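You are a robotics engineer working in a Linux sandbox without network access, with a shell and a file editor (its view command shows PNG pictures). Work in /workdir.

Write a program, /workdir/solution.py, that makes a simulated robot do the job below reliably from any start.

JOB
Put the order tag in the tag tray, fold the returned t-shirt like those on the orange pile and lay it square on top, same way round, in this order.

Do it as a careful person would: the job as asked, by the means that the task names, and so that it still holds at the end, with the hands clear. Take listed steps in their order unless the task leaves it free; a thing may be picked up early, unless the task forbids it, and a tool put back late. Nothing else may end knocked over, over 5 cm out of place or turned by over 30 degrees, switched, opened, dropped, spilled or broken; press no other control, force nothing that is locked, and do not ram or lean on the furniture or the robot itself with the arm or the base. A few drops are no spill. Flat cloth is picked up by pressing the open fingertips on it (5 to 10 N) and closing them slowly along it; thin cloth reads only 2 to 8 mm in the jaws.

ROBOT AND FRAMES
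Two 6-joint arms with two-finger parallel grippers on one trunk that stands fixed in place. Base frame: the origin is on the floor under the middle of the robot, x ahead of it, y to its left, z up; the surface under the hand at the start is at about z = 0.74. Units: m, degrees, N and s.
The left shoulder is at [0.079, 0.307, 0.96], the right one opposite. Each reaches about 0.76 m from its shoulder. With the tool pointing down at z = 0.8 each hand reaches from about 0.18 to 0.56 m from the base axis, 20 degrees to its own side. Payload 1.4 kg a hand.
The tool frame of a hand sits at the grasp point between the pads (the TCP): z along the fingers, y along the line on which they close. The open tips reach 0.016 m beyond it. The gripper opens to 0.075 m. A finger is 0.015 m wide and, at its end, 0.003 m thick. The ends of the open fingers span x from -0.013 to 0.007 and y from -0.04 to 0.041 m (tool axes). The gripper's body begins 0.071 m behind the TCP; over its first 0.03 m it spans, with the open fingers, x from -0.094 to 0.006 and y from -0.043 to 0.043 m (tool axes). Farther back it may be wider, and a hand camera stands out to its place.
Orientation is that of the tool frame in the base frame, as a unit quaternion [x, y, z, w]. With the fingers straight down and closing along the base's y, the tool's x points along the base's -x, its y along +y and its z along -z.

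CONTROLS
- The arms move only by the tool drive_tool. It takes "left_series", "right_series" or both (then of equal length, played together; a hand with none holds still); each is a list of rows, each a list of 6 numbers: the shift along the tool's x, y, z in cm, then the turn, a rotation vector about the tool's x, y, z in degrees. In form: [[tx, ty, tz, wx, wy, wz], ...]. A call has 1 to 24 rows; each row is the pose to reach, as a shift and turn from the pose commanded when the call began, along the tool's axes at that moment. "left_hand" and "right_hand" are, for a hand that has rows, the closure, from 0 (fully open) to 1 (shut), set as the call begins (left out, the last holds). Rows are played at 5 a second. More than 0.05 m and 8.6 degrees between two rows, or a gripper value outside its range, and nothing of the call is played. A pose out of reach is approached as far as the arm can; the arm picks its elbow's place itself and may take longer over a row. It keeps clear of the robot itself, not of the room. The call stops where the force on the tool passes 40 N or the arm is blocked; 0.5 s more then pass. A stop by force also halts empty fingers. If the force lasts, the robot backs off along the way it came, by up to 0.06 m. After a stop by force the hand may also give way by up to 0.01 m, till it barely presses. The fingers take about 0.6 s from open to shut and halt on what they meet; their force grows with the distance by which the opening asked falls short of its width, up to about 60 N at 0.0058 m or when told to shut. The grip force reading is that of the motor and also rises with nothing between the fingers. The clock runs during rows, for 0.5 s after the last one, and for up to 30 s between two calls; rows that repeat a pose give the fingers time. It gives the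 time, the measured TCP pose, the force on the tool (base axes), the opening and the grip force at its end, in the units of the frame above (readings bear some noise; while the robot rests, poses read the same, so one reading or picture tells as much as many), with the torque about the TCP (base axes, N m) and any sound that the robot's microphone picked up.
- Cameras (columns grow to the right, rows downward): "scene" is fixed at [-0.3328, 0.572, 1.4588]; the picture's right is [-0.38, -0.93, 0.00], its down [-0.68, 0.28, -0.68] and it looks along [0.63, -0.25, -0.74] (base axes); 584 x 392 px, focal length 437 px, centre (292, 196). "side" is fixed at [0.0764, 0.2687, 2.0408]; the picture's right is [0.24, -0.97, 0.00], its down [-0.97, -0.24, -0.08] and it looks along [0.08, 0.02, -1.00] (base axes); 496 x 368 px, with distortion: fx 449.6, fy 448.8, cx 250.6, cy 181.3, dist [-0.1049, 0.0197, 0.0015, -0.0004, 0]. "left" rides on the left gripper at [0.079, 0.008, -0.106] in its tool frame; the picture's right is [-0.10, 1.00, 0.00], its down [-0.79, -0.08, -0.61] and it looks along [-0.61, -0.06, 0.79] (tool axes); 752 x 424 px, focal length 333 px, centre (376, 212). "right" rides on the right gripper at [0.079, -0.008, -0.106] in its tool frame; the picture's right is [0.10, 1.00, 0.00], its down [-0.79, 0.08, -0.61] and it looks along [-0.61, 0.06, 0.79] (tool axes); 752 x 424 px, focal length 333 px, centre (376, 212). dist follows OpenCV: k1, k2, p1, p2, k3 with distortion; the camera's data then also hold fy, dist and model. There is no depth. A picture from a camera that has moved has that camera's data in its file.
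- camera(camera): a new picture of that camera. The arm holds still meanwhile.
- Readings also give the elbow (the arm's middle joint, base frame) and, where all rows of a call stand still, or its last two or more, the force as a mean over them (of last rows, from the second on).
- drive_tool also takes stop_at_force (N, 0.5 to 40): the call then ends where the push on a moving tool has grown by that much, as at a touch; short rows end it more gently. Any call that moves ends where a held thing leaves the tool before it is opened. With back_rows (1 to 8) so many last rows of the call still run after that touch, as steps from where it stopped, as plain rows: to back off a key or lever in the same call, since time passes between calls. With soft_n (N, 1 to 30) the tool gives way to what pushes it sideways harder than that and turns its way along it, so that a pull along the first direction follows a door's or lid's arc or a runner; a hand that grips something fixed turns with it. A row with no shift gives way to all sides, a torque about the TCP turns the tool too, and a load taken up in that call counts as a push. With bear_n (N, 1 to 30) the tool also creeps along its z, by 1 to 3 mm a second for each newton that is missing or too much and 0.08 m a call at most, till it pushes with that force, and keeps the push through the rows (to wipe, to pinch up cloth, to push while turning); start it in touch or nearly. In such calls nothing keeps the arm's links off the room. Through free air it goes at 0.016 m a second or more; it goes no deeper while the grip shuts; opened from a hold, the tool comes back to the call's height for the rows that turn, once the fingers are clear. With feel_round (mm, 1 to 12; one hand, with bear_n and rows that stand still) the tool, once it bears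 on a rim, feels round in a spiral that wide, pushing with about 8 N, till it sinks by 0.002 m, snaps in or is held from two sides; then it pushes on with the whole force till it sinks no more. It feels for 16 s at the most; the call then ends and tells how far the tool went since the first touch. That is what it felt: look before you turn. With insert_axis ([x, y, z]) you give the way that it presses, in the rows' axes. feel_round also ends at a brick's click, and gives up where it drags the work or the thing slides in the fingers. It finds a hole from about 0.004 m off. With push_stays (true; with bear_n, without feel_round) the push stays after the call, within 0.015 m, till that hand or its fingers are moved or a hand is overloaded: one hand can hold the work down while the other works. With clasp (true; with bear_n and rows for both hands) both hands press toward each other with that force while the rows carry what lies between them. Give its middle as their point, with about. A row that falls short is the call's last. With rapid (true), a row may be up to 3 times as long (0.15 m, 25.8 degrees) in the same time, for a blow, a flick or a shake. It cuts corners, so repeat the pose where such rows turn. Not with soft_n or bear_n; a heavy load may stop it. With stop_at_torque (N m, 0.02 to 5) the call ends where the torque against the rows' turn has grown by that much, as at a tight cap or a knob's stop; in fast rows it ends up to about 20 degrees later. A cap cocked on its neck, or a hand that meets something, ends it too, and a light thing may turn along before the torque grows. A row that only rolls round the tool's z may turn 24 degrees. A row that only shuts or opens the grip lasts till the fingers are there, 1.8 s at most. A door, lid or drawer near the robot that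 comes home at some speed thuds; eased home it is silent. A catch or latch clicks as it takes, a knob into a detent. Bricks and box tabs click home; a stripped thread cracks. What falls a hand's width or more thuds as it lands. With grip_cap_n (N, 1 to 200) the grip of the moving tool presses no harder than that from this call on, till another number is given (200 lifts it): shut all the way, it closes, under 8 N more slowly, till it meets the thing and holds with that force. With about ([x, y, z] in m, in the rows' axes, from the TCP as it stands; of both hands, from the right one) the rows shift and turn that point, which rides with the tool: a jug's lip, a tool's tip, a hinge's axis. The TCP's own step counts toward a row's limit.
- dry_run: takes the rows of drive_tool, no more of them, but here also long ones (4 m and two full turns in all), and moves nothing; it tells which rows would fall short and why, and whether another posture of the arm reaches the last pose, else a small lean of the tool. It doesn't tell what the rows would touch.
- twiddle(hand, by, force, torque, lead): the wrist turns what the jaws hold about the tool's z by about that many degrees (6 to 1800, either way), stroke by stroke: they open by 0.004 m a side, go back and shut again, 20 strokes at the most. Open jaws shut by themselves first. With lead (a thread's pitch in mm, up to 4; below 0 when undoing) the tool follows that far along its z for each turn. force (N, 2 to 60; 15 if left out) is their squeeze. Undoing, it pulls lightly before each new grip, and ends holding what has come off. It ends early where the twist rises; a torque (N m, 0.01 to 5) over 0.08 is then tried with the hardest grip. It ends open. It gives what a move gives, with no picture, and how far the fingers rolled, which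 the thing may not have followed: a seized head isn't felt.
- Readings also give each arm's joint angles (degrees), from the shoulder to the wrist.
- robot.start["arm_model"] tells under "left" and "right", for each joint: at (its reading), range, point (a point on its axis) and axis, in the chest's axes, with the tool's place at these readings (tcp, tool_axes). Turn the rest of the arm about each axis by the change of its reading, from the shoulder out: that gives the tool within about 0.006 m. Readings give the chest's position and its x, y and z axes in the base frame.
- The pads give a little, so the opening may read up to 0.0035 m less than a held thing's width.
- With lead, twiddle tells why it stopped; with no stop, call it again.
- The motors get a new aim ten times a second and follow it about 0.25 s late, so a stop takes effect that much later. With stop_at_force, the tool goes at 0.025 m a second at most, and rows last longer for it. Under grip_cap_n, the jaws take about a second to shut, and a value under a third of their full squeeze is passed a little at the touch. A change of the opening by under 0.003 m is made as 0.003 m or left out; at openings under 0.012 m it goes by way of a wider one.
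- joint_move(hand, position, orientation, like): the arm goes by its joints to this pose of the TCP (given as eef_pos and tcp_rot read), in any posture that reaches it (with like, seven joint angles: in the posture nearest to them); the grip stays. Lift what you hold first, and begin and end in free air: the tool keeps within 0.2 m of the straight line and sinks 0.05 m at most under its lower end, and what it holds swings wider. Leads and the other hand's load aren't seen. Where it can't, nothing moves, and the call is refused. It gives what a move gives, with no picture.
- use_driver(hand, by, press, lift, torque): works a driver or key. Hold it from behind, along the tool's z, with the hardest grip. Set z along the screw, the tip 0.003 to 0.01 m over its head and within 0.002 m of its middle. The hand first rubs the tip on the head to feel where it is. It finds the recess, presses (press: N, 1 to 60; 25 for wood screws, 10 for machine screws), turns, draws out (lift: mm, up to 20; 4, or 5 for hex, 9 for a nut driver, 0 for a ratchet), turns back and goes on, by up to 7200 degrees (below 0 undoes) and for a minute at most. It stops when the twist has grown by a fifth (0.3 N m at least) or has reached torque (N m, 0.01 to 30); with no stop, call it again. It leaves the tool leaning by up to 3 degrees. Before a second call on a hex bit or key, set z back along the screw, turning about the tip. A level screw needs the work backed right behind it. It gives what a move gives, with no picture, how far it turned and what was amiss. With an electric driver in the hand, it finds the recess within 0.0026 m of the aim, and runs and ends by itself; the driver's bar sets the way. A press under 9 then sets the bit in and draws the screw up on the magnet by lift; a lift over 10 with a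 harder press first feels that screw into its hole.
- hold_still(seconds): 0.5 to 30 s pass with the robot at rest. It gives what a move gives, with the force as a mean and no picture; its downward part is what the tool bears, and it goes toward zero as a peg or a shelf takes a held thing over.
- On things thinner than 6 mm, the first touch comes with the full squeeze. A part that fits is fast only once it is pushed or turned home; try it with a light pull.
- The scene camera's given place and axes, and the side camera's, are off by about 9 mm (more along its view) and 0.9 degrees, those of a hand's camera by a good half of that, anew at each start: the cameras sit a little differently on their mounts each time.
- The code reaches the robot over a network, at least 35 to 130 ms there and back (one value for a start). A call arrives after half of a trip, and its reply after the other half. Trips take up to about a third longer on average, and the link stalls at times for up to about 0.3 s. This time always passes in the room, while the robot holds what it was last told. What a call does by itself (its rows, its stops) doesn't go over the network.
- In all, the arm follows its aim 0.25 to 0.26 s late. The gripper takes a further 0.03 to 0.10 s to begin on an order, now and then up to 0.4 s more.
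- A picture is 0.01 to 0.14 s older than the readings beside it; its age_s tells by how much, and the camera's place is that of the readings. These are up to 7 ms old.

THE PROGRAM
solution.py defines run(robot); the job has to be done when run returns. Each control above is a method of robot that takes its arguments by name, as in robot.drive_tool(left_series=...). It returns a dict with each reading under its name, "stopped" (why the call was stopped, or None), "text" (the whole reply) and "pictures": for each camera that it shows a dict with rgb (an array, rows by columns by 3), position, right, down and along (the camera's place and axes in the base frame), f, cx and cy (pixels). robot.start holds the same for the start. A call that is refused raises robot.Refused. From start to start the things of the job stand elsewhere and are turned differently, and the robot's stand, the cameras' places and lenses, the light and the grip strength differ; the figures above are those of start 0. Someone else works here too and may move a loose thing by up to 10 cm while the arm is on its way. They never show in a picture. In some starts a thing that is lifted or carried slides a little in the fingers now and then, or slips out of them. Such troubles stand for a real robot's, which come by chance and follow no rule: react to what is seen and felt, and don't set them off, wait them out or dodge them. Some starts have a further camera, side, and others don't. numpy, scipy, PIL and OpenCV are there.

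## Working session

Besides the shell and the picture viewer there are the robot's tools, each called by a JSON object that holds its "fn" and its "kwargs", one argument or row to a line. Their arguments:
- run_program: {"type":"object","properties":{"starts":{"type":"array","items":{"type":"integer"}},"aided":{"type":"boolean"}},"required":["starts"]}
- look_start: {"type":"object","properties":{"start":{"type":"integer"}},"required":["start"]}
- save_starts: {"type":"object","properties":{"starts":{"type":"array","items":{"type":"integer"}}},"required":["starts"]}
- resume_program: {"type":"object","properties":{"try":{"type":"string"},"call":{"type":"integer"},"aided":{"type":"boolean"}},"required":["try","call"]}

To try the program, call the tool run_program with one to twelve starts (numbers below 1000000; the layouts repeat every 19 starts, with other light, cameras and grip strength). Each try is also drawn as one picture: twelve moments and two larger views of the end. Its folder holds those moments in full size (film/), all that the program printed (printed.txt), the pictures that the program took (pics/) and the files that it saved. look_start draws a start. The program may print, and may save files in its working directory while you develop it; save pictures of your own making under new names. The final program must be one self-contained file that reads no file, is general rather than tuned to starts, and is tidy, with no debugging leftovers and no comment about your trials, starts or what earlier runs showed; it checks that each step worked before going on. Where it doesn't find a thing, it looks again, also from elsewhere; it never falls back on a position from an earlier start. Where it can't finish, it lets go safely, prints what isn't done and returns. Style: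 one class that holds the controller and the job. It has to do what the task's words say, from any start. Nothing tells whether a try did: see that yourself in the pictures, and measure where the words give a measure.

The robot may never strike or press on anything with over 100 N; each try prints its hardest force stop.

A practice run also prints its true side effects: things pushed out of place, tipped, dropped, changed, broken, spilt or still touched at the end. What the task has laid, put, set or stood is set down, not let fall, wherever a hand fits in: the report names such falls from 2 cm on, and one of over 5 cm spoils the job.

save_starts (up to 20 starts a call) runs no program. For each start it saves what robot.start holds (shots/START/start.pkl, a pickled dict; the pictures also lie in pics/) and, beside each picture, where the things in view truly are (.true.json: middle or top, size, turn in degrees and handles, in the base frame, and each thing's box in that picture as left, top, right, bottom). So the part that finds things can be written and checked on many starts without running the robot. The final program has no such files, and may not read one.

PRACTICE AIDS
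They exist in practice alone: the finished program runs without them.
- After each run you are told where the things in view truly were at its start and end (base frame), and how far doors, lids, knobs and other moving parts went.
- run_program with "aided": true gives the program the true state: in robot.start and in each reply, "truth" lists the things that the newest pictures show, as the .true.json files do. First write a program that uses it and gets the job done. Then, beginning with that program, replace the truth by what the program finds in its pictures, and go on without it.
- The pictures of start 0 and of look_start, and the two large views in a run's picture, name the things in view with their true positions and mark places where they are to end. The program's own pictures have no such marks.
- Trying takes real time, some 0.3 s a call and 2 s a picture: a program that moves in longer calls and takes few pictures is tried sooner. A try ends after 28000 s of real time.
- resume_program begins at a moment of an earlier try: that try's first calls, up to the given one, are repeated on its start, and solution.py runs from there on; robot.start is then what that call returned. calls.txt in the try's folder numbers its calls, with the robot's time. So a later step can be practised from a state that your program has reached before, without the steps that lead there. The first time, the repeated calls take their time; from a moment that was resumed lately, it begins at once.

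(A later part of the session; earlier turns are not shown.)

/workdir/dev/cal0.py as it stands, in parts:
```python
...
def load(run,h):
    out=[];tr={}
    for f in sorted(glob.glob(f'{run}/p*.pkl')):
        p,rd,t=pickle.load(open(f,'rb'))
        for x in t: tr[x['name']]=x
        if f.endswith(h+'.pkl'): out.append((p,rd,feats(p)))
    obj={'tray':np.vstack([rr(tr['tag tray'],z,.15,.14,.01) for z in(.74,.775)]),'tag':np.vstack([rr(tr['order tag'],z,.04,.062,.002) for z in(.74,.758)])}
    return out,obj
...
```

```bash
cd /workdir && cat src/z_dev.py src/s14.py; for i in 2 3 4 5 6; do echo "--- x$i"; cat src/x$i.py; done; ls dev tmp runs | head -150
```

```text
import pickle, time, traceback
class Dev(ShirtFolder):
    def __init__(s, robot):
        super().__init__(robot); s.n=0; s.f=open('trace.txt','w'); s.lf=open('log.pkl','wb'); s.truth={}; s.keep(robot.start); s.t0=time.time()
        s.dump('start',None,{k:v for k,v in robot.start.items() if k!='pictures'},list(robot.start['pictures']))
    def keep(s,r):
        for t in r.get('truth') or []:
            if t['name'].startswith('folded') and t['centre'][2]<0.785: continue
            s.truth[t['name']]=t
    def dump(s,*a): pickle.dump((s.n,)+a,s.lf); s.lf.flush()
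    def say(s,*a): print(f"[{s.n}] t={s.reading['time_s']:.0f}/{time.time()-s.t0:.0f}",*[np.round(x,3) if isinstance(x,(np.ndarray,float)) else x for x in a],file=s.f,flush=True)
    def call(s,control,**k):
        r=super().call(control,**k); s.n+=1; s.keep(r); s.lastreply=r
        d={a:b for a,b in r.items() if a not in('pictures','text')}
        if control=='camera':
            p=dict(r['pictures'][k['camera']]); p['rgb']=cv2.imencode('.jpg',p['rgb'][:,:,::-1],[1,96,cv2.IMWRITE_JPEG_SAMPLING_FACTOR,cv2.IMWRITE_JPEG_SAMPLING_FACTOR_444])[1]; d['pictures']={k['camera']:p}
        s.dump(control,k,d,dict(s.command))
        if r.get('stopped'): s.say('STOP',r['stopped'])
        return r
    def keep_track(s,hand,stopped,options):
        c=s.command[hand]; ok=super().keep_track(hand,stopped,options)
        if not ok: s.say('SHORT',hand,'cmd',c[0],'read',s.read_pose(hand)[0],s.angle_between(c[1],s.read_pose(hand)[1]),s.reading[hand+'_wrist_force'])
        return ok
    def data(s,tag,d): s.dump('data',tag,d,None)
    def watch(s,*a,**k):
        sh=super().watch(*a,**k); s.record(sh); return sh
    def record(s,sh,**k):
        t=s.truth.get('returned t-shirt',{}); s.data('shirt',dict(outline=sh['outline'],print=sh['print'],truth=t,views=[v['n'] for v in sh['views']],**k)); s.say('shirt area',sh['area'],'open',t.get('lies_open'))
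    def shoot(s,c):
        v=super().shoot(c); v['n']=s.n; return v
    def pinch(s,poses,*a,**k):
        ok=super().pinch(poses,*a,**k); s.data('pinch',{h:p[0]+0.015*p[1][:,2] for h,p in poses.items()})
        for h,p in poses.items(): s.say('pinch',h,p[0][:2],'miss',np.round((s.actual(h)[0]-p[0])*1000),'tilt',round(np.degrees(np.arccos(-p[1][2,2]))),'w',s.grip_width(h),'F',s.reading[h+'_wrist_force'])
        return ok
    def state(s,tag): s.dump('state',tag,{k:v for k,v in s.__dict__.items() if k in('errors','places','table','truth','holding')},None)
def run(robot):
    s=Dev(robot)
    try: main(s)
    except Exception: s.say(traceback.format_exc())
    s.state('end'); s.say('end')
def restore(s,errors,places,table):
    s.errors={k:np.array(v) for k,v in errors.items()}; s.places={k:np.array(v) for k,v in places.items()}; s.table=np.array(table)
    s.fixed_cameras=[k for k in errors if k not in HANDS]; s.state('restored')
STATE= ({'left': [-0.3546, -0.3239, 0.0085, -0.0041, 0.0052, -0.0019, 0.7808, 1.3576, -0.232, 1.9483, -0.9933, -2.0678], 'right': [-0.1858, -0.4229, -0.1071, 0.0053, 0.0025, -0.0023, -0.1742, 1.3609, -0.7633, 0.5186, 1.2946, 0.8637], 'scene': [0.0584, -0.002, 0.1202, 0.0011, -0.0055, 0.0035, 0.0, 0.0, 0.0, 0.0, 0.0, 0.0], 'side': [0.0408, 0.6864, 0.2876, -0.0, -0.0036, -0.0038, 0.0, 0.0, 0.0, 0.0, 0.0, 0.0]}, {'tray': [0.5114, 0.2471, 90.3948], 'tag': [0.5195, 0.2533, -3.331], 'pile': [0.4171, -0.4625, 21.0304]}, [0.5639, -0.1411, 0.345, 0.685, 1.3007])
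--- x2
def named(s,sh):
    t=s.truth['returned t-shirt']; C=np.array(t['own_corners'])[:,:2]; T=s.tips(sh); out={}
    for k,c in enumerate(C):
        d=[np.linalg.norm(x['at']+0.02*x['inward']-c) for x in T]
        if d and min(d)<0.06: out[k]=T[int(np.argmin(d))]
    return out,T
def spot(t): return t['at']+0.022*t['inward']
def main(s):
    V=s.survey(); s.state('survey'); s.say('survey')
    s.put_tag_in_tray(); s.state('tag'); s.say('tag done')
    mid=s.chart(V)['middle']; last=None
    for it in range(5):
        sh=s.watch(mid); N,T=named(s,sh); s.say('tips',list(N),len(T))
        if s.truth['returned t-shirt']['lies_open']>0.85: break
        opts=[(k,N[k[0]],N[k[1]]) for k in((0,1),(2,3),(0,2),(1,3),(0,3),(1,2)) if k[0] in N and k[1] in N and k!=last]
        opts+=sorted([(None,a,b) for a,b in itertools.combinations(T,2)],key=lambda o:-np.linalg.norm(o[1]['at']-o[2]['at']))[:4]
        for k,a,b in opts if it else []:
            P=np.linalg.norm(a['at']-b['at'])>0.15 and s.pair_grasp(spot(a),spot(b))
            if P:
                s.say('spread',k); last=k
                mid=s.spread(P,sh,*{(0,1):(0.44,0.42),(2,3):(0.38,0.32)}.get(k,(0.36,0.36))); break
            s.say('no grasp',k)
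        else:
            for t in sorted(T,key=lambda t:-np.linalg.norm(t['at']-sh['middle'])):
                h=s.nearer_hand(t['at']); P=s.pinch_stance(h,spot(t))
                if P: break
            s.say('line',h); last=None; mid=s.hang_and_lay(h,P,sh)
    else: s.watch(mid)
--- x3
def look(s,mid,tag,poly=None,turn=None):
    sh=ShirtFolder.watch(s,mid); p=s.match(sh,poly,*([] if turn is None else [turn+np.arange(-12,13,4)])) if poly is not None else None
    s.record(sh,tag=tag,model=s.to_base(p,poly) if poly is not None else None); return sh,p
def main(s):
    restore(s,*STATE); s.holding=dict.fromkeys(HANDS,True)
    mid=s.lay_out(0.292,np.array([0.46,-0.1]),0.425,0.42)
    sh,p=look(s,mid,'laid',SHIRT,0); s.say('place',p); mid=sh['middle']; s.state('laid')
    u0=np.percentile(s.to_local(p,sh['points'])[:,0],0.5); s.say(u0)
    def way(hand,side,u,v,rest):
        a,n=s.edge_near(sh,s.to_base(p,(u,side*v))); a=a+0.016*n
        g=s.to_base(p,(u,side*(2*FOLD_AT-(v-0.016-0.0175)+0.004)))
        return s.fold_poses(hand,a,g,p[2],rest)
    for hand,side in(('left',1),('right',-1)):
        s.fold_over({hand:way(hand,side,u0+0.035,0.157,0.014)}); sh,_=look(s,mid,'hem')
        s.fold_over({hand:way(hand,side,0.29,0.217,0.012 if side==1 else 0.02)}); sh,_=look(s,mid,'sleeve')
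    s.state('strip')
--- x4
def look(s,mid,tag,poly=None,turn=None):
    sh=ShirtFolder.watch(s,mid); p=s.match(sh,poly,*([] if turn is None else [turn+np.arange(-12,13,4)])) if poly is not None else None
    s.record(sh,tag=tag,model=s.to_base(p,poly) if poly is not None else None); return sh,p
def snap(s,*c): s.data('snap',[s.shoot(x)['n'] for x in c])
def half(s):
    p=(0.208,-0.088,0.0)
    F=s.close_stances(dict(zip(HANDS,s.to_base(p,[(0.056,0.075),(0.05,-0.075)]))),0,{'left':-90,'right':90})
    G=s.close_stances(dict(zip(HANDS,s.to_base(p,[(0.36,0.075),(0.36,-0.075)]))),0.025)
    W={h:s.hinge(h,F[h],G[h]) for h in HANDS}
    return W
def main(s):
    restore(s,*STATE); mid=np.array([0.44,-0.09]); p=(0.208,-0.088,0.0); pile=s.places['pile']
    s.fold_over(half(s),wipe=0.02)
    sh,_=look(s,mid,'packet'); s.state('packet')
    t=min(s.tips(sh),key=lambda t:t['at'][0]+t['at'][1]); h='right'
    a=t['at']+0.012*t['inward']; P=s.pinch_stance(h,a,s.bearing(t['inward'])+90)
    if s.pinch({h:P},0.05):
        end=s.to_base(pile,(-0.095,-0.08)); d=s.direction(pile[2]+40); s.say(a,end)
        path=[(a+[0.0,-0.02],0.03),(end+0.33*d+[-0.02,0],0.035),(end+0.29*d,0.085),(end+0.22*d,0.09)]; s.say(path)
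        s.move({h:[s.lean(h,s.point(*q),P[1]) for q in path]},0.08); snap(s,h,'side')
        s.move({h:[s.lean(h,s.point(end+0.11*d,0.088),P[1])]},0.08); snap(s,h)
        s.move({h:[s.lean(h,s.point(end,0.085),P[1])]},0.08); snap(s,h)
    s.let_go([h],0.03)
    s.data('snap',[s.peek(h,s.lookout(h,pile,0,0.1,0.3))['n'],s.peek(h,s.lookout(h,pile,15,0.25,0.2))['n']]); s.rest([h]); snap(s,'side')
    s.say(s.truth['folded orange t-shirt'])
    s.places.pop('pile'); Q=lambda v,z:s.stance(h,s.point(s.to_base(pile,(0,v)),z))
    s.travel(h,Q(-0.15,0.021),0.15,0.0,0.2)
    s.move({h:[Q(-0.03,0.021)]},0.05,stop_at_force=15); s.say(s.reading['right_wrist_force'],s.actual(h)[0]-s.aimed(h)[0])
    s.move({h:[Q(-0.15,0.05)]}); s.data('snap',[s.peek(h,s.lookout(h,pile,0,0.1,0.3))['n']])
--- x5
def look(s,mid,tag,poly=None,turn=None):
    sh=ShirtFolder.watch(s,mid); p=s.match(sh,poly,*([] if turn is None else [turn+np.arange(-12,13,4)])) if poly is not None else None
    s.record(sh,tag=tag,model=s.to_base(p,poly) if poly is not None else None); return sh,p
def snap(s,*c): s.data('snap',[s.shoot(x)['n'] for x in c])
def plan(s,A,inward,end,out):
    F=s.close_stances(A,0,{'left':-90,'right':90}); mid=(A['left']+A['right'])/2; w=np.linalg.norm(A['left']-A['right'])+0.004
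    G=s.close_stances({h:end+[0,k*w/2] for h,k in zip(HANDS,(1,-1))},0.015,{'left':-90,'right':90})
    up={h:[s.lean(h,F[h][0]+[x*inward,0,z],F[h][1]) for x,z in((0.005,0.03),(0.05,0.11),(0.14,0.19),(0.16,0.27))] for h in HANDS}
    down={h:[s.lean(h,G[h][0]+[x*out,0,z-0.02],G[h][1]) for x,z in [(0.23,0.27)]+s.descent(0.23,0.205)] for h in HANDS}
    return F,up,down
def main(s):
    restore(s,*STATE); mid=np.array([0.53,-0.09])
    sh,_=look(s,mid,'packet')
    for inward,end,out,guess in((1,np.array([0.53,-0.05]),-1,[(0.45,0.0),(0.43,-0.18)]),(-1,np.array([0.33,-0.05]),1,[(0.54,0.04),(0.54,-0.14)])):
        T=s.tips(sh); A={}
        for h,g,k in zip(HANDS,guess,(-1,1)):
            t=min(T,key=lambda t:np.linalg.norm(t['at']-g)); a,n=s.edge_near(sh,t['at']+[0,k*0.018]); A[h]=a+[0.005*inward,0]
        F,up,down=plan(s,A,inward,end,out)
        if s.pinch(F,0.05):
            s.move(up,0.12); s.call('hold_still',seconds=1); snap(s,'scene','left')
            s.move(down,0.1)
        s.let_go(HANDS,0.035); sh,_=look(s,end+[0.1*out,0],'flipped')
--- x6
def tp(s):
    T=sorted([t for t in s.last if t['name'].startswith('folded')],key=lambda t:-t['centre'][2]); return [(*t['centre'][:2],t['yaw']+90) for t in T]
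def look(s):
    pl=s.places['pile']; h=s.nearer_hand(pl); V=[]
    for swing in(-10,10):
        V.append(s.peek(h,s.lookout(h,pl,swing,0.14,0.3,-2*swing)))
    s.last=s.lastreply.get('truth') or []
    s.locate(V,'pile'); s.say('pile',s.places['pile'],np.array(tp(s)).round(3).tolist()); s.data('pile',(s.places['pile'],tp(s),[v['n'] for v in V]))
def main(s):
    V=s.survey(); s.state('survey'); sh=s.chart(V); s.say(s.table,s.places['tray'],sh['middle']); look(s); home=s.places['pile']
    d=np.sign(s.to_local(home,(0.45,0))[1]); 
    for side,off,al,l in((-d,0,0,0.09),(d,0.04,0,0.05),(d,-0.06,0,0.06),(-d,0.0,20,0.02)):
        pl=s.places['pile']; c=s.to_base(pl,(off,side*0.094)); way=pl[2]-side*90+al; u=s.direction(way); h=s.nearer_hand(c)
        P=[s.push_stance(h,c+x*u,way) for x in(-0.035,l)]
        if not all(P): s.say('unreachable'); continue
        B=s.lean(h,P[0][0]+0.07*UP,P[0][1]); s.travel(h,B,0.13,0.0); s.move({h:[(P[0][0]+0.012*UP,P[0][1])]},0.15); s.move({h:[s.correct(h,P[0])]},0.08)
        E=s.correct(h,P[1]); s.move({h:[E]},0.08); tip=s.actual(h)[0]+FINGER_TIP*s.actual(h)[1][:,2]
        s.say('push',h,side,off,al,l,'miss',(s.actual(h)[0]-P[1][0])*1000,'z',P[1][1][:,2]); s.data('push',(pl,c,way,l,tip))
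        s.move({h:[(E[0]-0.025*np.r_[u,0]+0.01*UP,E[1])]},0.15)
        s.places['pile']=np.r_[pl[:2]+l*u,pl[2]]; look(s)
dev:
base.py
cal0.py
cal1.py
e1.py
e2.py
e3.py
e4.py
fake.py
kin.py
last.sh
lay.py
mont.py
rep.py
seq.py
snap.py
st.py
sub.py
tools.py
top.py

runs:
002_start4
003_start10
003_start16
003_start4
004_start16
005_start16
006_start16
007_start16
008_start16
009_start16
010_start16
011_start16
012_start0
012_start1
012_start10
012_start11
012_start14
012_start16
012_start2
012_start3
012_start5
012_start6
012_start7
012_start8
013_start1
013_start14
013_start16
013_start2
013_start3
013_start5
013_start7
013_start8
014_start14
015_start14
016_start14
017_start14
018_start14
019_start14
020_start12
020_start13
020_start15
020_start17
020_start18
020_start3
020_start4
020_start9

tmp:
cal_003_start10_left.pkl
cal_003_start10_right.pkl
cal_003_start16_left.pkl
cal_003_start16_right.pkl
cal_003_start4_left.pkl
cal_003_start4_right.pkl
layouts.pkl
log.pkl
m.png
m1.png
o.png
ortho.py
r1.py
r2.py
r3.py
sheet.py
sheet0.png
sheet1.png
sheet2.png
sheet2.py
sheet3.png
sheet4.png
t.png
t1.py
trace.txt
```

```bash
cd /workdir && cat dev/sub.py dev/fake.py dev/rep.py dev/seq.py dev/snap.py dev/st.py; nproc; free -g
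```

```text
def sub(f,a,b,n=1):
    f='/workdir/src/'+f; s=open(f).read(); assert a in s,(f,a); open(f,'w').write(s.replace(a,b) if n==0 else s.replace(a,b,n))
"""kinematic stand-in for the robot, to check that the code runs"""
import sys,pickle,numpy as np,importlib.util,os,cv2
from scipy.spatial.transform import Rotation as Rot
def module():
    spec=importlib.util.spec_from_file_location('sol','/workdir/solution.py'); m=importlib.util.module_from_spec(spec); spec.loader.exec_module(m); return m
class Fake:
    class Refused(Exception): pass
    def __init__(s,start): s.start=start; s.r=dict(start); s.t=0
    def drive_tool(s,**k):
        for h in('left','right'):
            if h+'_series' in k:
                rows=np.array(k[h+'_series']); assert 1<=len(rows)<=24
                f=3 if k.get('rapid') else 1; A=np.vstack([np.zeros(6),rows])
                assert np.linalg.norm(np.diff(A[:,:3],axis=0),axis=1).max()<=5*f
                R=Rot.from_rotvec(A[:,3:],degrees=True); assert np.degrees((R[:-1].inv()*R[1:]).magnitude()).max()<=8.6*f
                R0=Rot.from_quat(s.r[h+'_tcp_rot']); s.r[h+'_eef_pos']=np.array(s.r[h+'_eef_pos'])+R0.apply(rows[-1,:3]/100); s.r[h+'_tcp_rot']=(R0*R[-1]).as_quat(); n=len(rows)
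        s.r['time_s']+=n/5+.5; s.r['stopped']=None; return dict(s.r)
    def camera(s,camera): return dict(s.r,pictures={camera:s.start['pictures'][camera]})
if __name__=='__main__':
    m=module(); os.chdir('/workdir/tmp')
    for n in sys.argv[1:]:
        m.run(Fake(pickle.load(open(f'/workdir/shots/{n}/start.pkl','rb')))); print(open('trace.txt').read())
"""offline access to a logged try"""
import sys; sys.path.insert(0,'/workdir/dev')
from fake import *
import glob
np.set_printoptions(precision=3,suppress=True,linewidth=200)
M=module()
def entries(d):
    out=[]
    with open(d+'/log.pkl','rb') as f:
        while True:
            try: out.append(pickle.load(f))
            except EOFError: return out
class One:
    def __init__(s,start): s.start=start
    def camera(s,camera): return s.next
class Log:
    def __init__(s,d,state=None):
        s.E=entries(d); st=dict(s.E[0][3]); st['pictures']=dict.fromkeys(s.E[0][4]); s.rob=One(st); s.b=M.ShirtFolder(s.rob)
        s.states=[(e[0],e[2],e[3]) for e in s.E if e[1]=='state']; s.shots=[e[0] for e in s.E if e[1]=='camera']; s.by={e[0]:e for e in s.E if e[1] not in('state','start','data')}
        s.data=[(e[0],e[2],e[3]) for e in s.E if e[1]=='data']
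        s.truth={}
        for e in s.by.values():
            for t in e[3].get('truth') or []:
                if not(t['name'].startswith('folded') and t['centre'][2]<0.785): s.truth.setdefault(t['name'],t)
        if state is not None: s.use(state)
    def use(s,i):
        for k,v in s.states[i][2].items():
            if k!='truth': setattr(s.b,k,v)
    def view(s,n):
        s.b.reading=[x[3] for k,x in s.by.items() if k<n and 'left_eef_pos' in x[3]][-1]
        e=s.by[n]; c=e[2]['camera']; r=dict(e[3]); p=dict(r['pictures'][c]); p['rgb']=cv2.imdecode(p['rgb'],1)[:,:,::-1].copy(); r['pictures']={c:p}; s.rob.next=r
        v=s.b.shoot(c); v['n']=n; v['truth']=r.get('truth'); return v
    def views(s,a=0,b=1e9): return [s.view(n) for n in s.shots if a<=n<=b]
PAL=np.array([[60,60,60],[130,130,60],[255,60,0],[0,110,255],[0,255,255],[200,230,255]],'u1')
def tile(T,cols):
    h=max(t.shape[0] for t in T); w=max(t.shape[1] for t in T); T=[np.pad(t,((0,h-t.shape[0]),(0,w-t.shape[1]),(0,0))) for t in T]
    while len(T)%cols: T.append(0*T[0])
    return np.vstack([np.hstack(T[i:i+cols]) for i in range(0,len(T),cols)])
def save(T,cols,scale=1,name='m'):
    im=tile(T,cols); cv2.imwrite(f'/workdir/tmp/{name}.png',cv2.resize(im,None,fx=scale,fy=scale,interpolation=cv2.INTER_AREA))
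"""seq.py run [starts]: one row per try of the charted shirt at each look"""
from rep import *
def panel(L,d,pins=(),res=0.0022,size=0.72,centre=None):
    b=L.b; c=(d['outline'].min(0)+d['outline'].max(0))/2 if centre is None else np.array(centre); G=b.grid(c-size/2,c+size/2,res)[::-1,::-1]; A=0; W=1e-6
    for n in d['views']:
        v=L.view(n); lab=b.sample(v,cv2.erode((v['labels']!=0).astype('u1')|cv2.dilate((v['labels']==3).astype('u1'),np.ones((5,5))),np.ones((3,3))),G,d.get('h',.005))
        e=b.eye(v)[0]; D=np.linalg.norm(G-e[:2],axis=2); h=e[2]-.74; w=lab*(v['focal'][0]*h/(D*D+h*h)/1000)**6*(h*h/(D*D+h*h))**2
        A=A+w[...,None]*b.sample(v,v['rgb'],G,d.get('h',.005))[:,:,::-1]; W=W+w
    im=A/W[...,None]; im=np.ascontiguousarray(np.clip(im*190/np.percentile(im[...,2],97),0,255).astype('u1'))
    px=lambda p:(int((c[1]+size/2-p[1])/res),int((c[0]+size/2-p[0])/res))
    for k,col in(('outline',(255,255,255)),('model',(0,255,0))):
        if d.get(k) is not None and (k!='outline' or OUT): cv2.polylines(im,[np.array([px(p) for p in d[k]])],True,col,1)
    t=d['truth']
    if t:
        for k,p in enumerate(t['own_corners']+[t['neck']]): cv2.circle(im,px(p),2,(255,0,255),-1); cv2.putText(im,'0123n'[k],px(p),0,.5,(0,255,255))
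    for h,p in pins: cv2.drawMarker(im,px(p),(255,0,0) if h=='left' else (0,0,255),1,10,2)
    cv2.putText(im,f"{L.name} #{d['views'][-1]} {t.get('lies_open','')} {np.round(c,2)} {d.get('tag','')}",(2,12),0,.42,(255,255,255)); return im
OUT=os.environ.get('OUT')
def panels(d,**k):
    L=Log(d,-1); L.name=d.split('start')[-1]; T=[]
    for i,(n,tag,x) in enumerate(L.data):
        if tag!='shirt': continue
        pins=[]
        for m,t,y in L.data[i+1:]:
            if t=='shirt': break
            if t=='pinch': pins+=list(y.items())
        T.append(lambda x=x,pins=pins:panel(L,x,pins,**k))
    return T
if __name__=='__main__':
    ds=[f'/workdir/runs/{sys.argv[1]}_start{s}' for s in sys.argv[2].split(',')] if len(sys.argv)>2 and sys.argv[2]!='-' else sorted(glob.glob(f'/workdir/runs/{sys.argv[1]}_start*'))
    sl=eval('slice(%s)'%sys.argv[3]) if len(sys.argv)>3 else slice(None)
    res=float(sys.argv[4]) if len(sys.argv)>4 else 0.0022; size=float(sys.argv[5]) if len(sys.argv)>5 else 0.7
    R=[[f() for f in panels(d,res=res,size=size)[sl]] for d in ds]; R=[r for r in R if r]; cols=int(1920/R[0][0].shape[1]); n=max(map(len,R))
    n=min(cols,n) if n*2>cols else n
    T=[t for r in R for t in r+[0*r[0]]*(-len(r)%n)]; save(T,min(len(T),cols//n*n))
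from rep import *
from seq import panels
d='/workdir/runs/'+sys.argv[1]; L=Log(d,-1); N=[n for _,t,x in L.data if t=='snap' for n in x]
T=[cv2.putText(np.ascontiguousarray(L.view(n)['rgb'][:,:,::-1]),str(n),(5,20),0,.7,(0,255,255),2) for n in N]
T=[cv2.resize(t,None,fx=360/t.shape[0],fy=360/t.shape[0],interpolation=cv2.INTER_AREA) for t in T]
save([f() for f in panels(d,res=0.001,size=0.36)]+T,3)
from rep import *
b=Log('/workdir/runs/'+sys.argv[1],-1).b; r=lambda d:{k:np.round(v,4).tolist() for k,v in d.items()}
print('STATE=',(r(b.errors),r(b.places),np.round(b.table,4).tolist()))
2
               total        used        free      shared  buff/cache   available
Mem:               3           0           3           0           0           3
Swap:              0           0           0
```

View /workdir/start0/pics/000_scene.png

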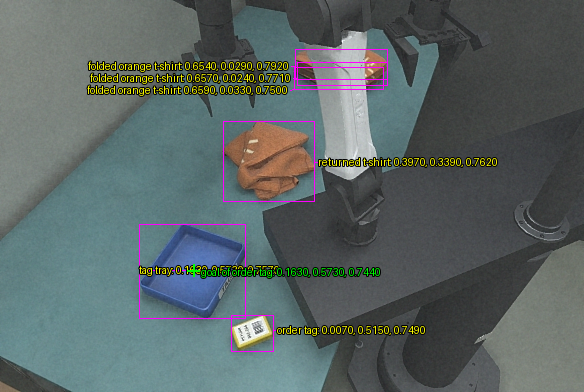

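```bash
cd /workdir/dev && export OMP_NUM_THREADS=1 && python seq.py 013 14,16,2,3,5,8 0,6 0.0022 0.7 && cp ../tmp/m.png ../tmp/m1.png && python snap.py 019_start14
```

```text
(no output)
```

View /workdir/tmp/m1.png

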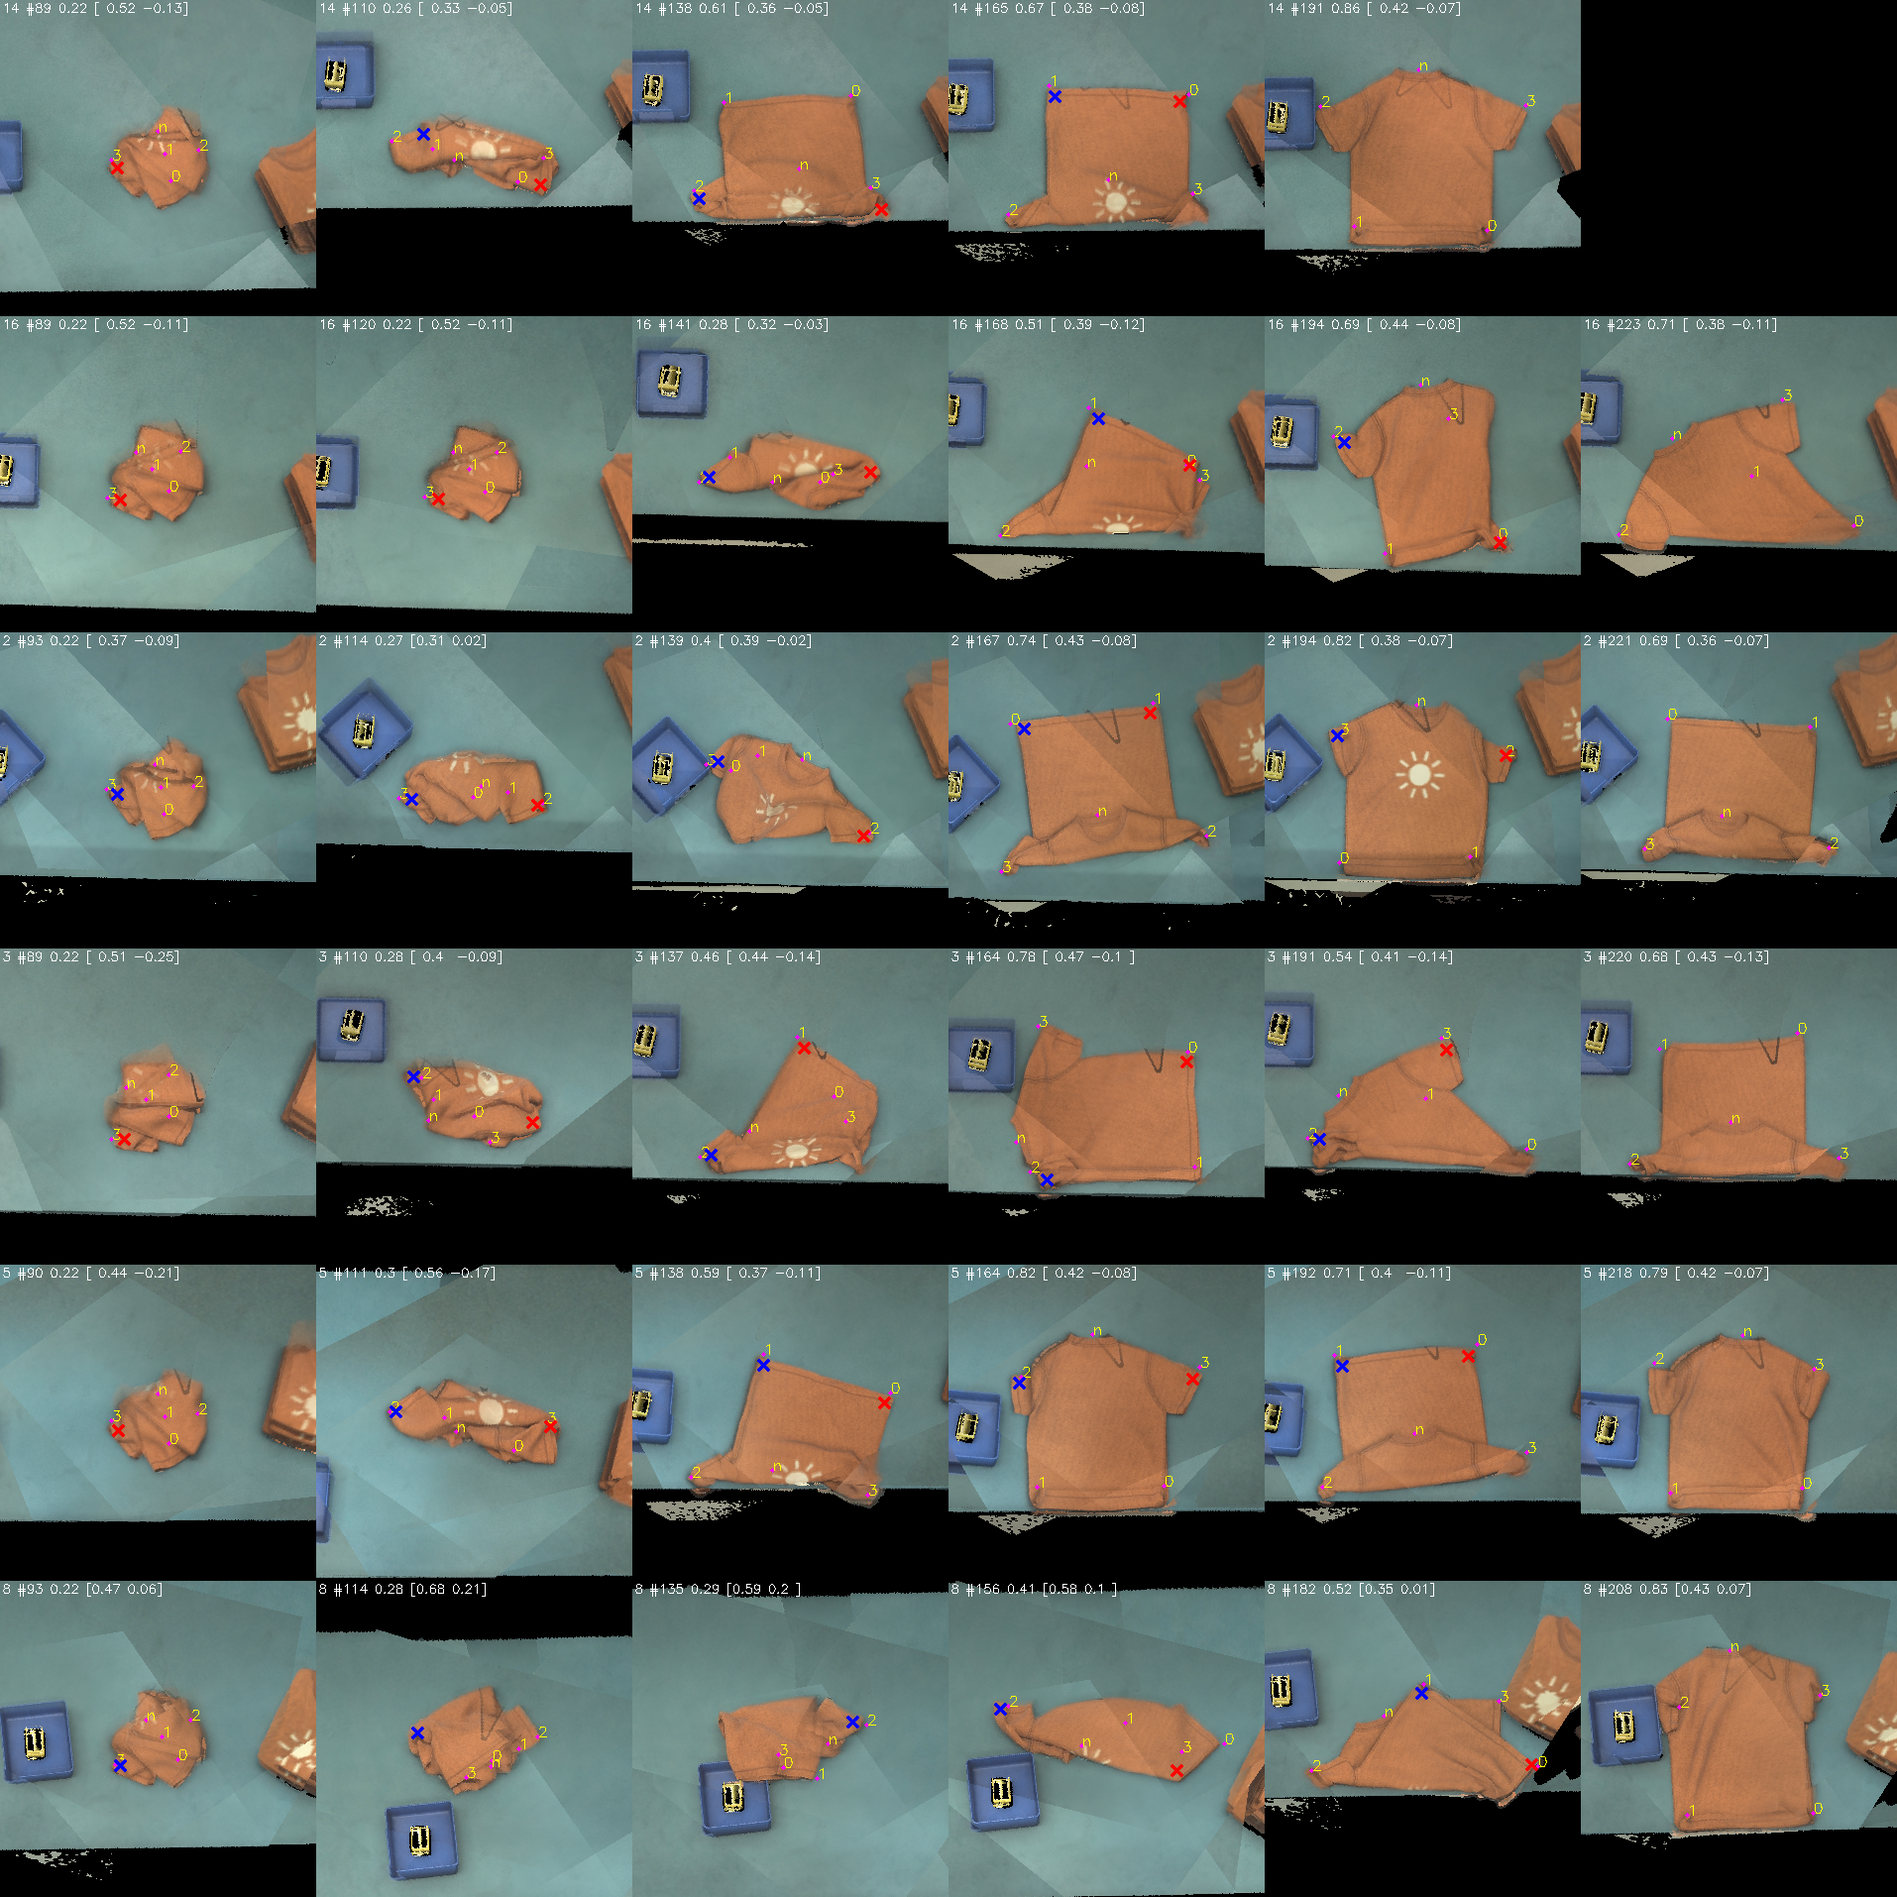

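View /workdir/tmp/m.png

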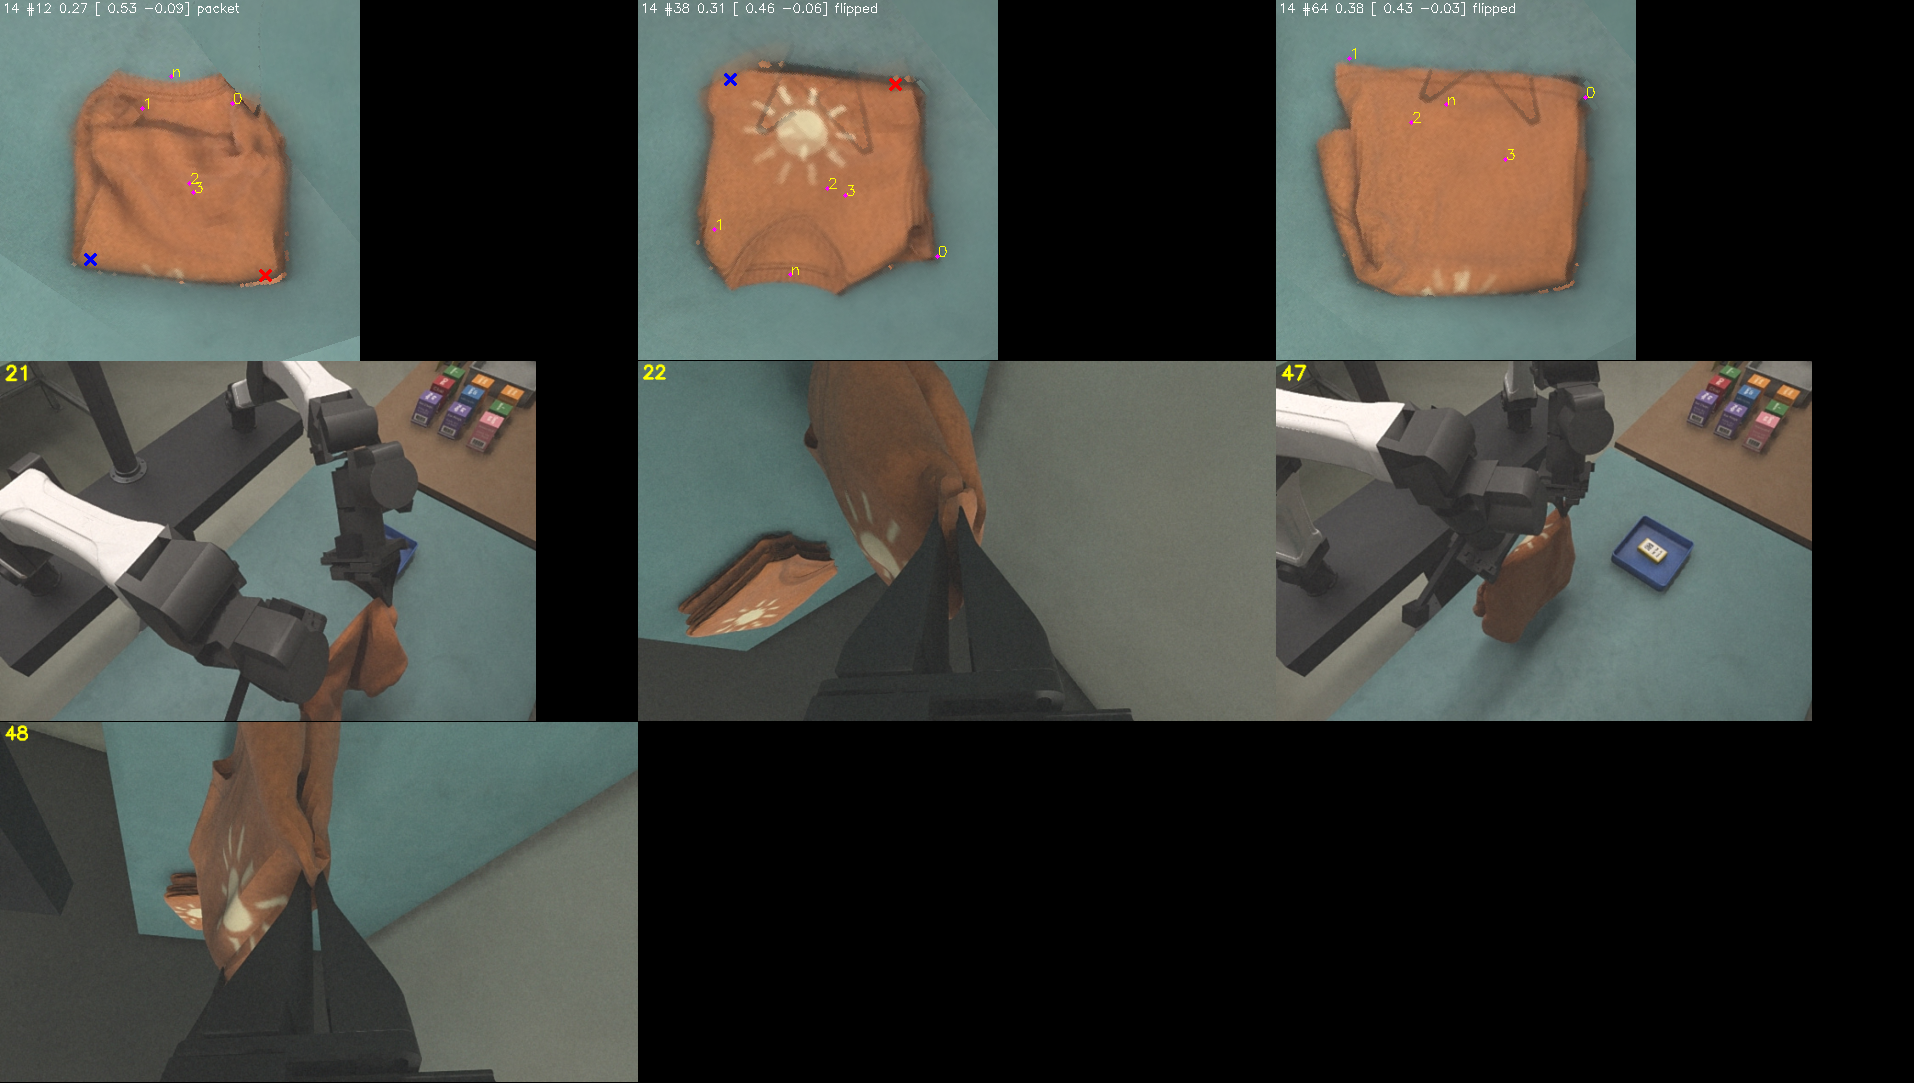

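```bash
cd /workdir/dev && export OMP_NUM_THREADS=1 && cat lay.py | head -40; python -c "
import pickle,numpy as np
L=pickle.load(open('../tmp/layouts.pkl','rb')); print(type(L),len(L)); 
k=list(L)[0] if isinstance(L,dict) else 0; print(L[k])"; ls ../shots
```

```text
from cal0 import *
res=0.005; box=(-0.5,1.2,-1.2,1.0)
out={}
T=[]
for s in range(19):
    st=pickle.load(open(f'shots/{s}/start.pkl','rb'))
    tr={}
    for f in glob.glob(f'shots/{s}/pics/*.true.json'):
        for t in json.load(open(f))['things']:
            if t['name'] not in tr or t.get('centre',[0,0,0])[2]>tr[t['name']].get('centre',[0,0,0])[2]: tr[t['name']]=t
    M=0
    for n,c in st['pictures'].items():
        L=labels(c['rgb']); m=cv2.morphologyEx((L==1).astype('u1'),cv2.MORPH_OPEN,np.ones((5,5)))
        M=M+ortho(c,*box,res,im=m)
    M=cv2.morphologyEx((M>0).astype('u1'),cv2.MORPH_OPEN,np.ones((5,5)))
    n,cc,stt,_=cv2.connectedComponentsWithStats(M); M=(cc==1+stt[1:,4].argmax())
    i,j=np.nonzero(M); P=np.c_[box[1]-i*res,box[3]-j*res].astype('f4')
    best=min(np.arange(-60,60,0.5),key=lambda a:np.ptp(P@rz(np.radians(a))[:2,0]))
    Q=P@rz(np.radians(best))[:2,:2]; lo,hi=np.percentile(Q,[0.1,99.9],axis=0)
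    out[s]=dict(yaw=best,lo=lo,hi=hi,tr=tr)
    pl=tr.get('folded orange t-shirt')
    print(s,best,np.round(lo,2),np.round(hi,2),'tray',tr['tag tray']['centre'][:2],'pile',pl and (pl['centre'][:2],pl['yaw']+90),'shirt',tr['returned t-shirt']['centre'][:2],'tag',tr['order tag']['centre'][:2])
    im=np.zeros(M.shape+(3,),'u1'); im[M]=(110,110,60)
    px=lambda p:(int((box[3]-p[1])/res),int((box[1]-p[0])/res))
    for k,col in(('tag tray',(255,0,0)),('folded orange t-shirt',(0,120,255)),('order tag',(0,255,255))):
        if k in tr: cv2.fillPoly(im,[np.array([px(p) for p in rect(tr[k])])],col)
    cv2.circle(im,px(tr['returned t-shirt']['centre']),18,(0,120,255),1)
    for h in BASE:
        cv2.circle(im,px(BASE[h]),int(.645/res),(255,255,255),1); cv2.circle(im,px(BASE[h]),int(.17/res),(255,255,255),1)
    cv2.putText(im,str(s),(5,20),0,.7,(0,255,255),2); T.append(im[:300,30:410])
cv2.imwrite('tmp/m.png',grid(T,5)); pickle.dump(out,open('tmp/layouts.pkl','wb'))
<class 'dict'> 19
{'yaw': np.float64(46.0), 'lo': array([ 0.21608839, -0.80704613]), 'hi': array([0.93800621, 0.54069632]), 'tr': {'order tag': {'name': 'order tag', 'centre': [0.007, 0.515, 0.749], 'size': [0.04, 0.062, 0.018], 'yaw': 1.0, 'tilt': 0, 'foot_top_z': [0.74, 0.758], 'box': [156, 207, 180, 225]}, 'tray': {'name': 'tray', 'top': [0.163, 0.573, 0.744], 'size': [0.144, 0.134], 'yaw': -45.0}, 'returned t-shirt': {'name': 'returned t-shirt', 'centre': [0.397, 0.339, 0.762], 'corners': [[0.322, 0.256, 0.755], [0.46, 0.267, 0.757], [0.461, 0.43, 0.751], [0.281, 0.395, 0.746]], 'top_z': 0.805, 'own_corners': [[0.373, 0.289, 0.743], [0.397, 0.346, 0.742], [0.462, 0.311, 0.741], [0.291, 0.401, 0.742]], 'lies_open': 0.22, 'neck': [0.411, 0.395, 0.742], 'box': [235, 68, 297, 138]}, 'tag tray': {'name': 'tag tray',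 'centre': [0.163, 0.573, 0.757], 'size': [0.15, 0.14, 0.035], 'yaw': -45.0, 'tilt': 0, 'foot_top_z': [0.74, 0.775], 'box': [128, 125, 195, 192]}, 'folded orange t-shirt': {'name': 'folded orange t-shirt', 'centre': [0.654, 0.029, 0.792], 'size': [0.189, 0.229, 0.021], 'yaw': -69.0, 'tilt': 0, 'foot_top_z': [0.782, 0.802], 'box': [349, 2, 418, 79]}}}
0
1
10
11
12
13
14
15
16
17
18
2
3
4
5
6
7
8
9
```

```bash
cd /workdir && export OMP_NUM_THREADS=1 && python dev/lay.py | cut -c1-170
```

```text
0 46.0 [ 0.22 -0.81] [0.94 0.54] tray [0.163, 0.573] pile ([0.654, 0.029], 21.0) shirt [0.397, 0.339] tag [0.007, 0.515]
1 -45.0 [ 0.26 -0.7 ] [0.99 0.61] tray [0.6, -0.139] pile ([0.177, -0.623], -12.0) shirt [0.317, -0.415] tag [0.455, -0.061]
2 0.0 [ 0.17 -0.63] [0.9  0.57] tray [0.426, 0.266] pile None shirt [0.374, -0.103] tag [0.246, 0.316]
3 -3.0 [ 0.27 -0.85] [1.04 0.54] tray [0.57, 0.19] pile None shirt [0.52, -0.23] tag [0.508, 0.039]
4 0.5 [ 0.22 -0.83] [0.93 0.58] tray [0.52, 0.24] pile None shirt [0.519, -0.112] tag [0.39, 0.147]
5 1.5 [ 0.22 -0.94] [1.04 0.44] tray [0.406, 0.225] pile ([0.497, -0.552], -16.0) shirt [0.447, -0.23] tag [0.308, -0.063]
6 -42.0 [ 0.3  -0.81] [1.04 0.52] tray [0.611, -0.144] pile None shirt [0.305, -0.424] tag [0.358, -0.201]
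7 45.0 [ 0.24 -0.8 ] [1.   0.58] tray [0.163, 0.573] pile ([0.661, 0.065], 77.0) shirt [0.438, 0.234] tag [0.062, 0.477]
8 1.0 [ 0.22 -0.65] [0.93 0.6 ] tray [0.456, 0.311] pile ([0.457, -0.297], -30.0) shirt [0.469, 0.04] tag [0.288, 0.207]
9 0.0 [ 0.26 -0.8 ] [0.99 0.51] tray [0.57, 0.24] pile None shirt [0.564, -0.151] tag [0.377, 0.306]
10 -2.5 [ 0.23 -0.7 ] [0.99 0.68] tray [0.52, 0.34] pile ([0.549, -0.314], 27.0) shirt [0.501, 0.033] tag [0.348, 0.186]
11 -5.0 [ 0.2  -0.85] [1.03 0.62] tray [0.52, 0.14] pile None shirt [0.444, -0.234] tag [0.348, -0.02]
12 0.0 [ 0.21 -0.89] [0.98 0.5 ] tray [0.52, 0.24] pile None shirt [0.477, -0.071] tag [0.342, 0.293]
13 -1.0 [ 0.21 -0.7 ] [0.95 0.53] tray [0.52, 0.24] pile None shirt [0.403, -0.171] tag [0.33, 0.279]
14 2.0 [ 0.21 -0.8 ] [0.99 0.49] tray [0.52, 0.24] pile ([0.431, -0.463], 24.0) shirt [0.52, -0.15] tag [0.307, 0.264]
15 -0.5 [ 0.18 -0.73] [0.9  0.49] tray [0.47, 0.19] pile None shirt [0.434, -0.149] tag [0.422, 0.035]
16 -6.0 [ 0.18 -0.77] [0.98 0.72] tray [0.52, 0.24] pile ([0.461, -0.491], 21.0) shirt [0.528, -0.106] tag [0.368, 0.208]
17 -0.5 [ 0.18 -0.63] [0.87 0.61] tray [0.399, 0.319] pile None shirt [0.462, -0.024] tag [0.266, 0.247]
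18 2.0 [ 0.24 -0.89] [0.99 0.47] tray [0.514, 0.204] pile None shirt [0.466, -0.232] tag [0.334, 0.178]
```

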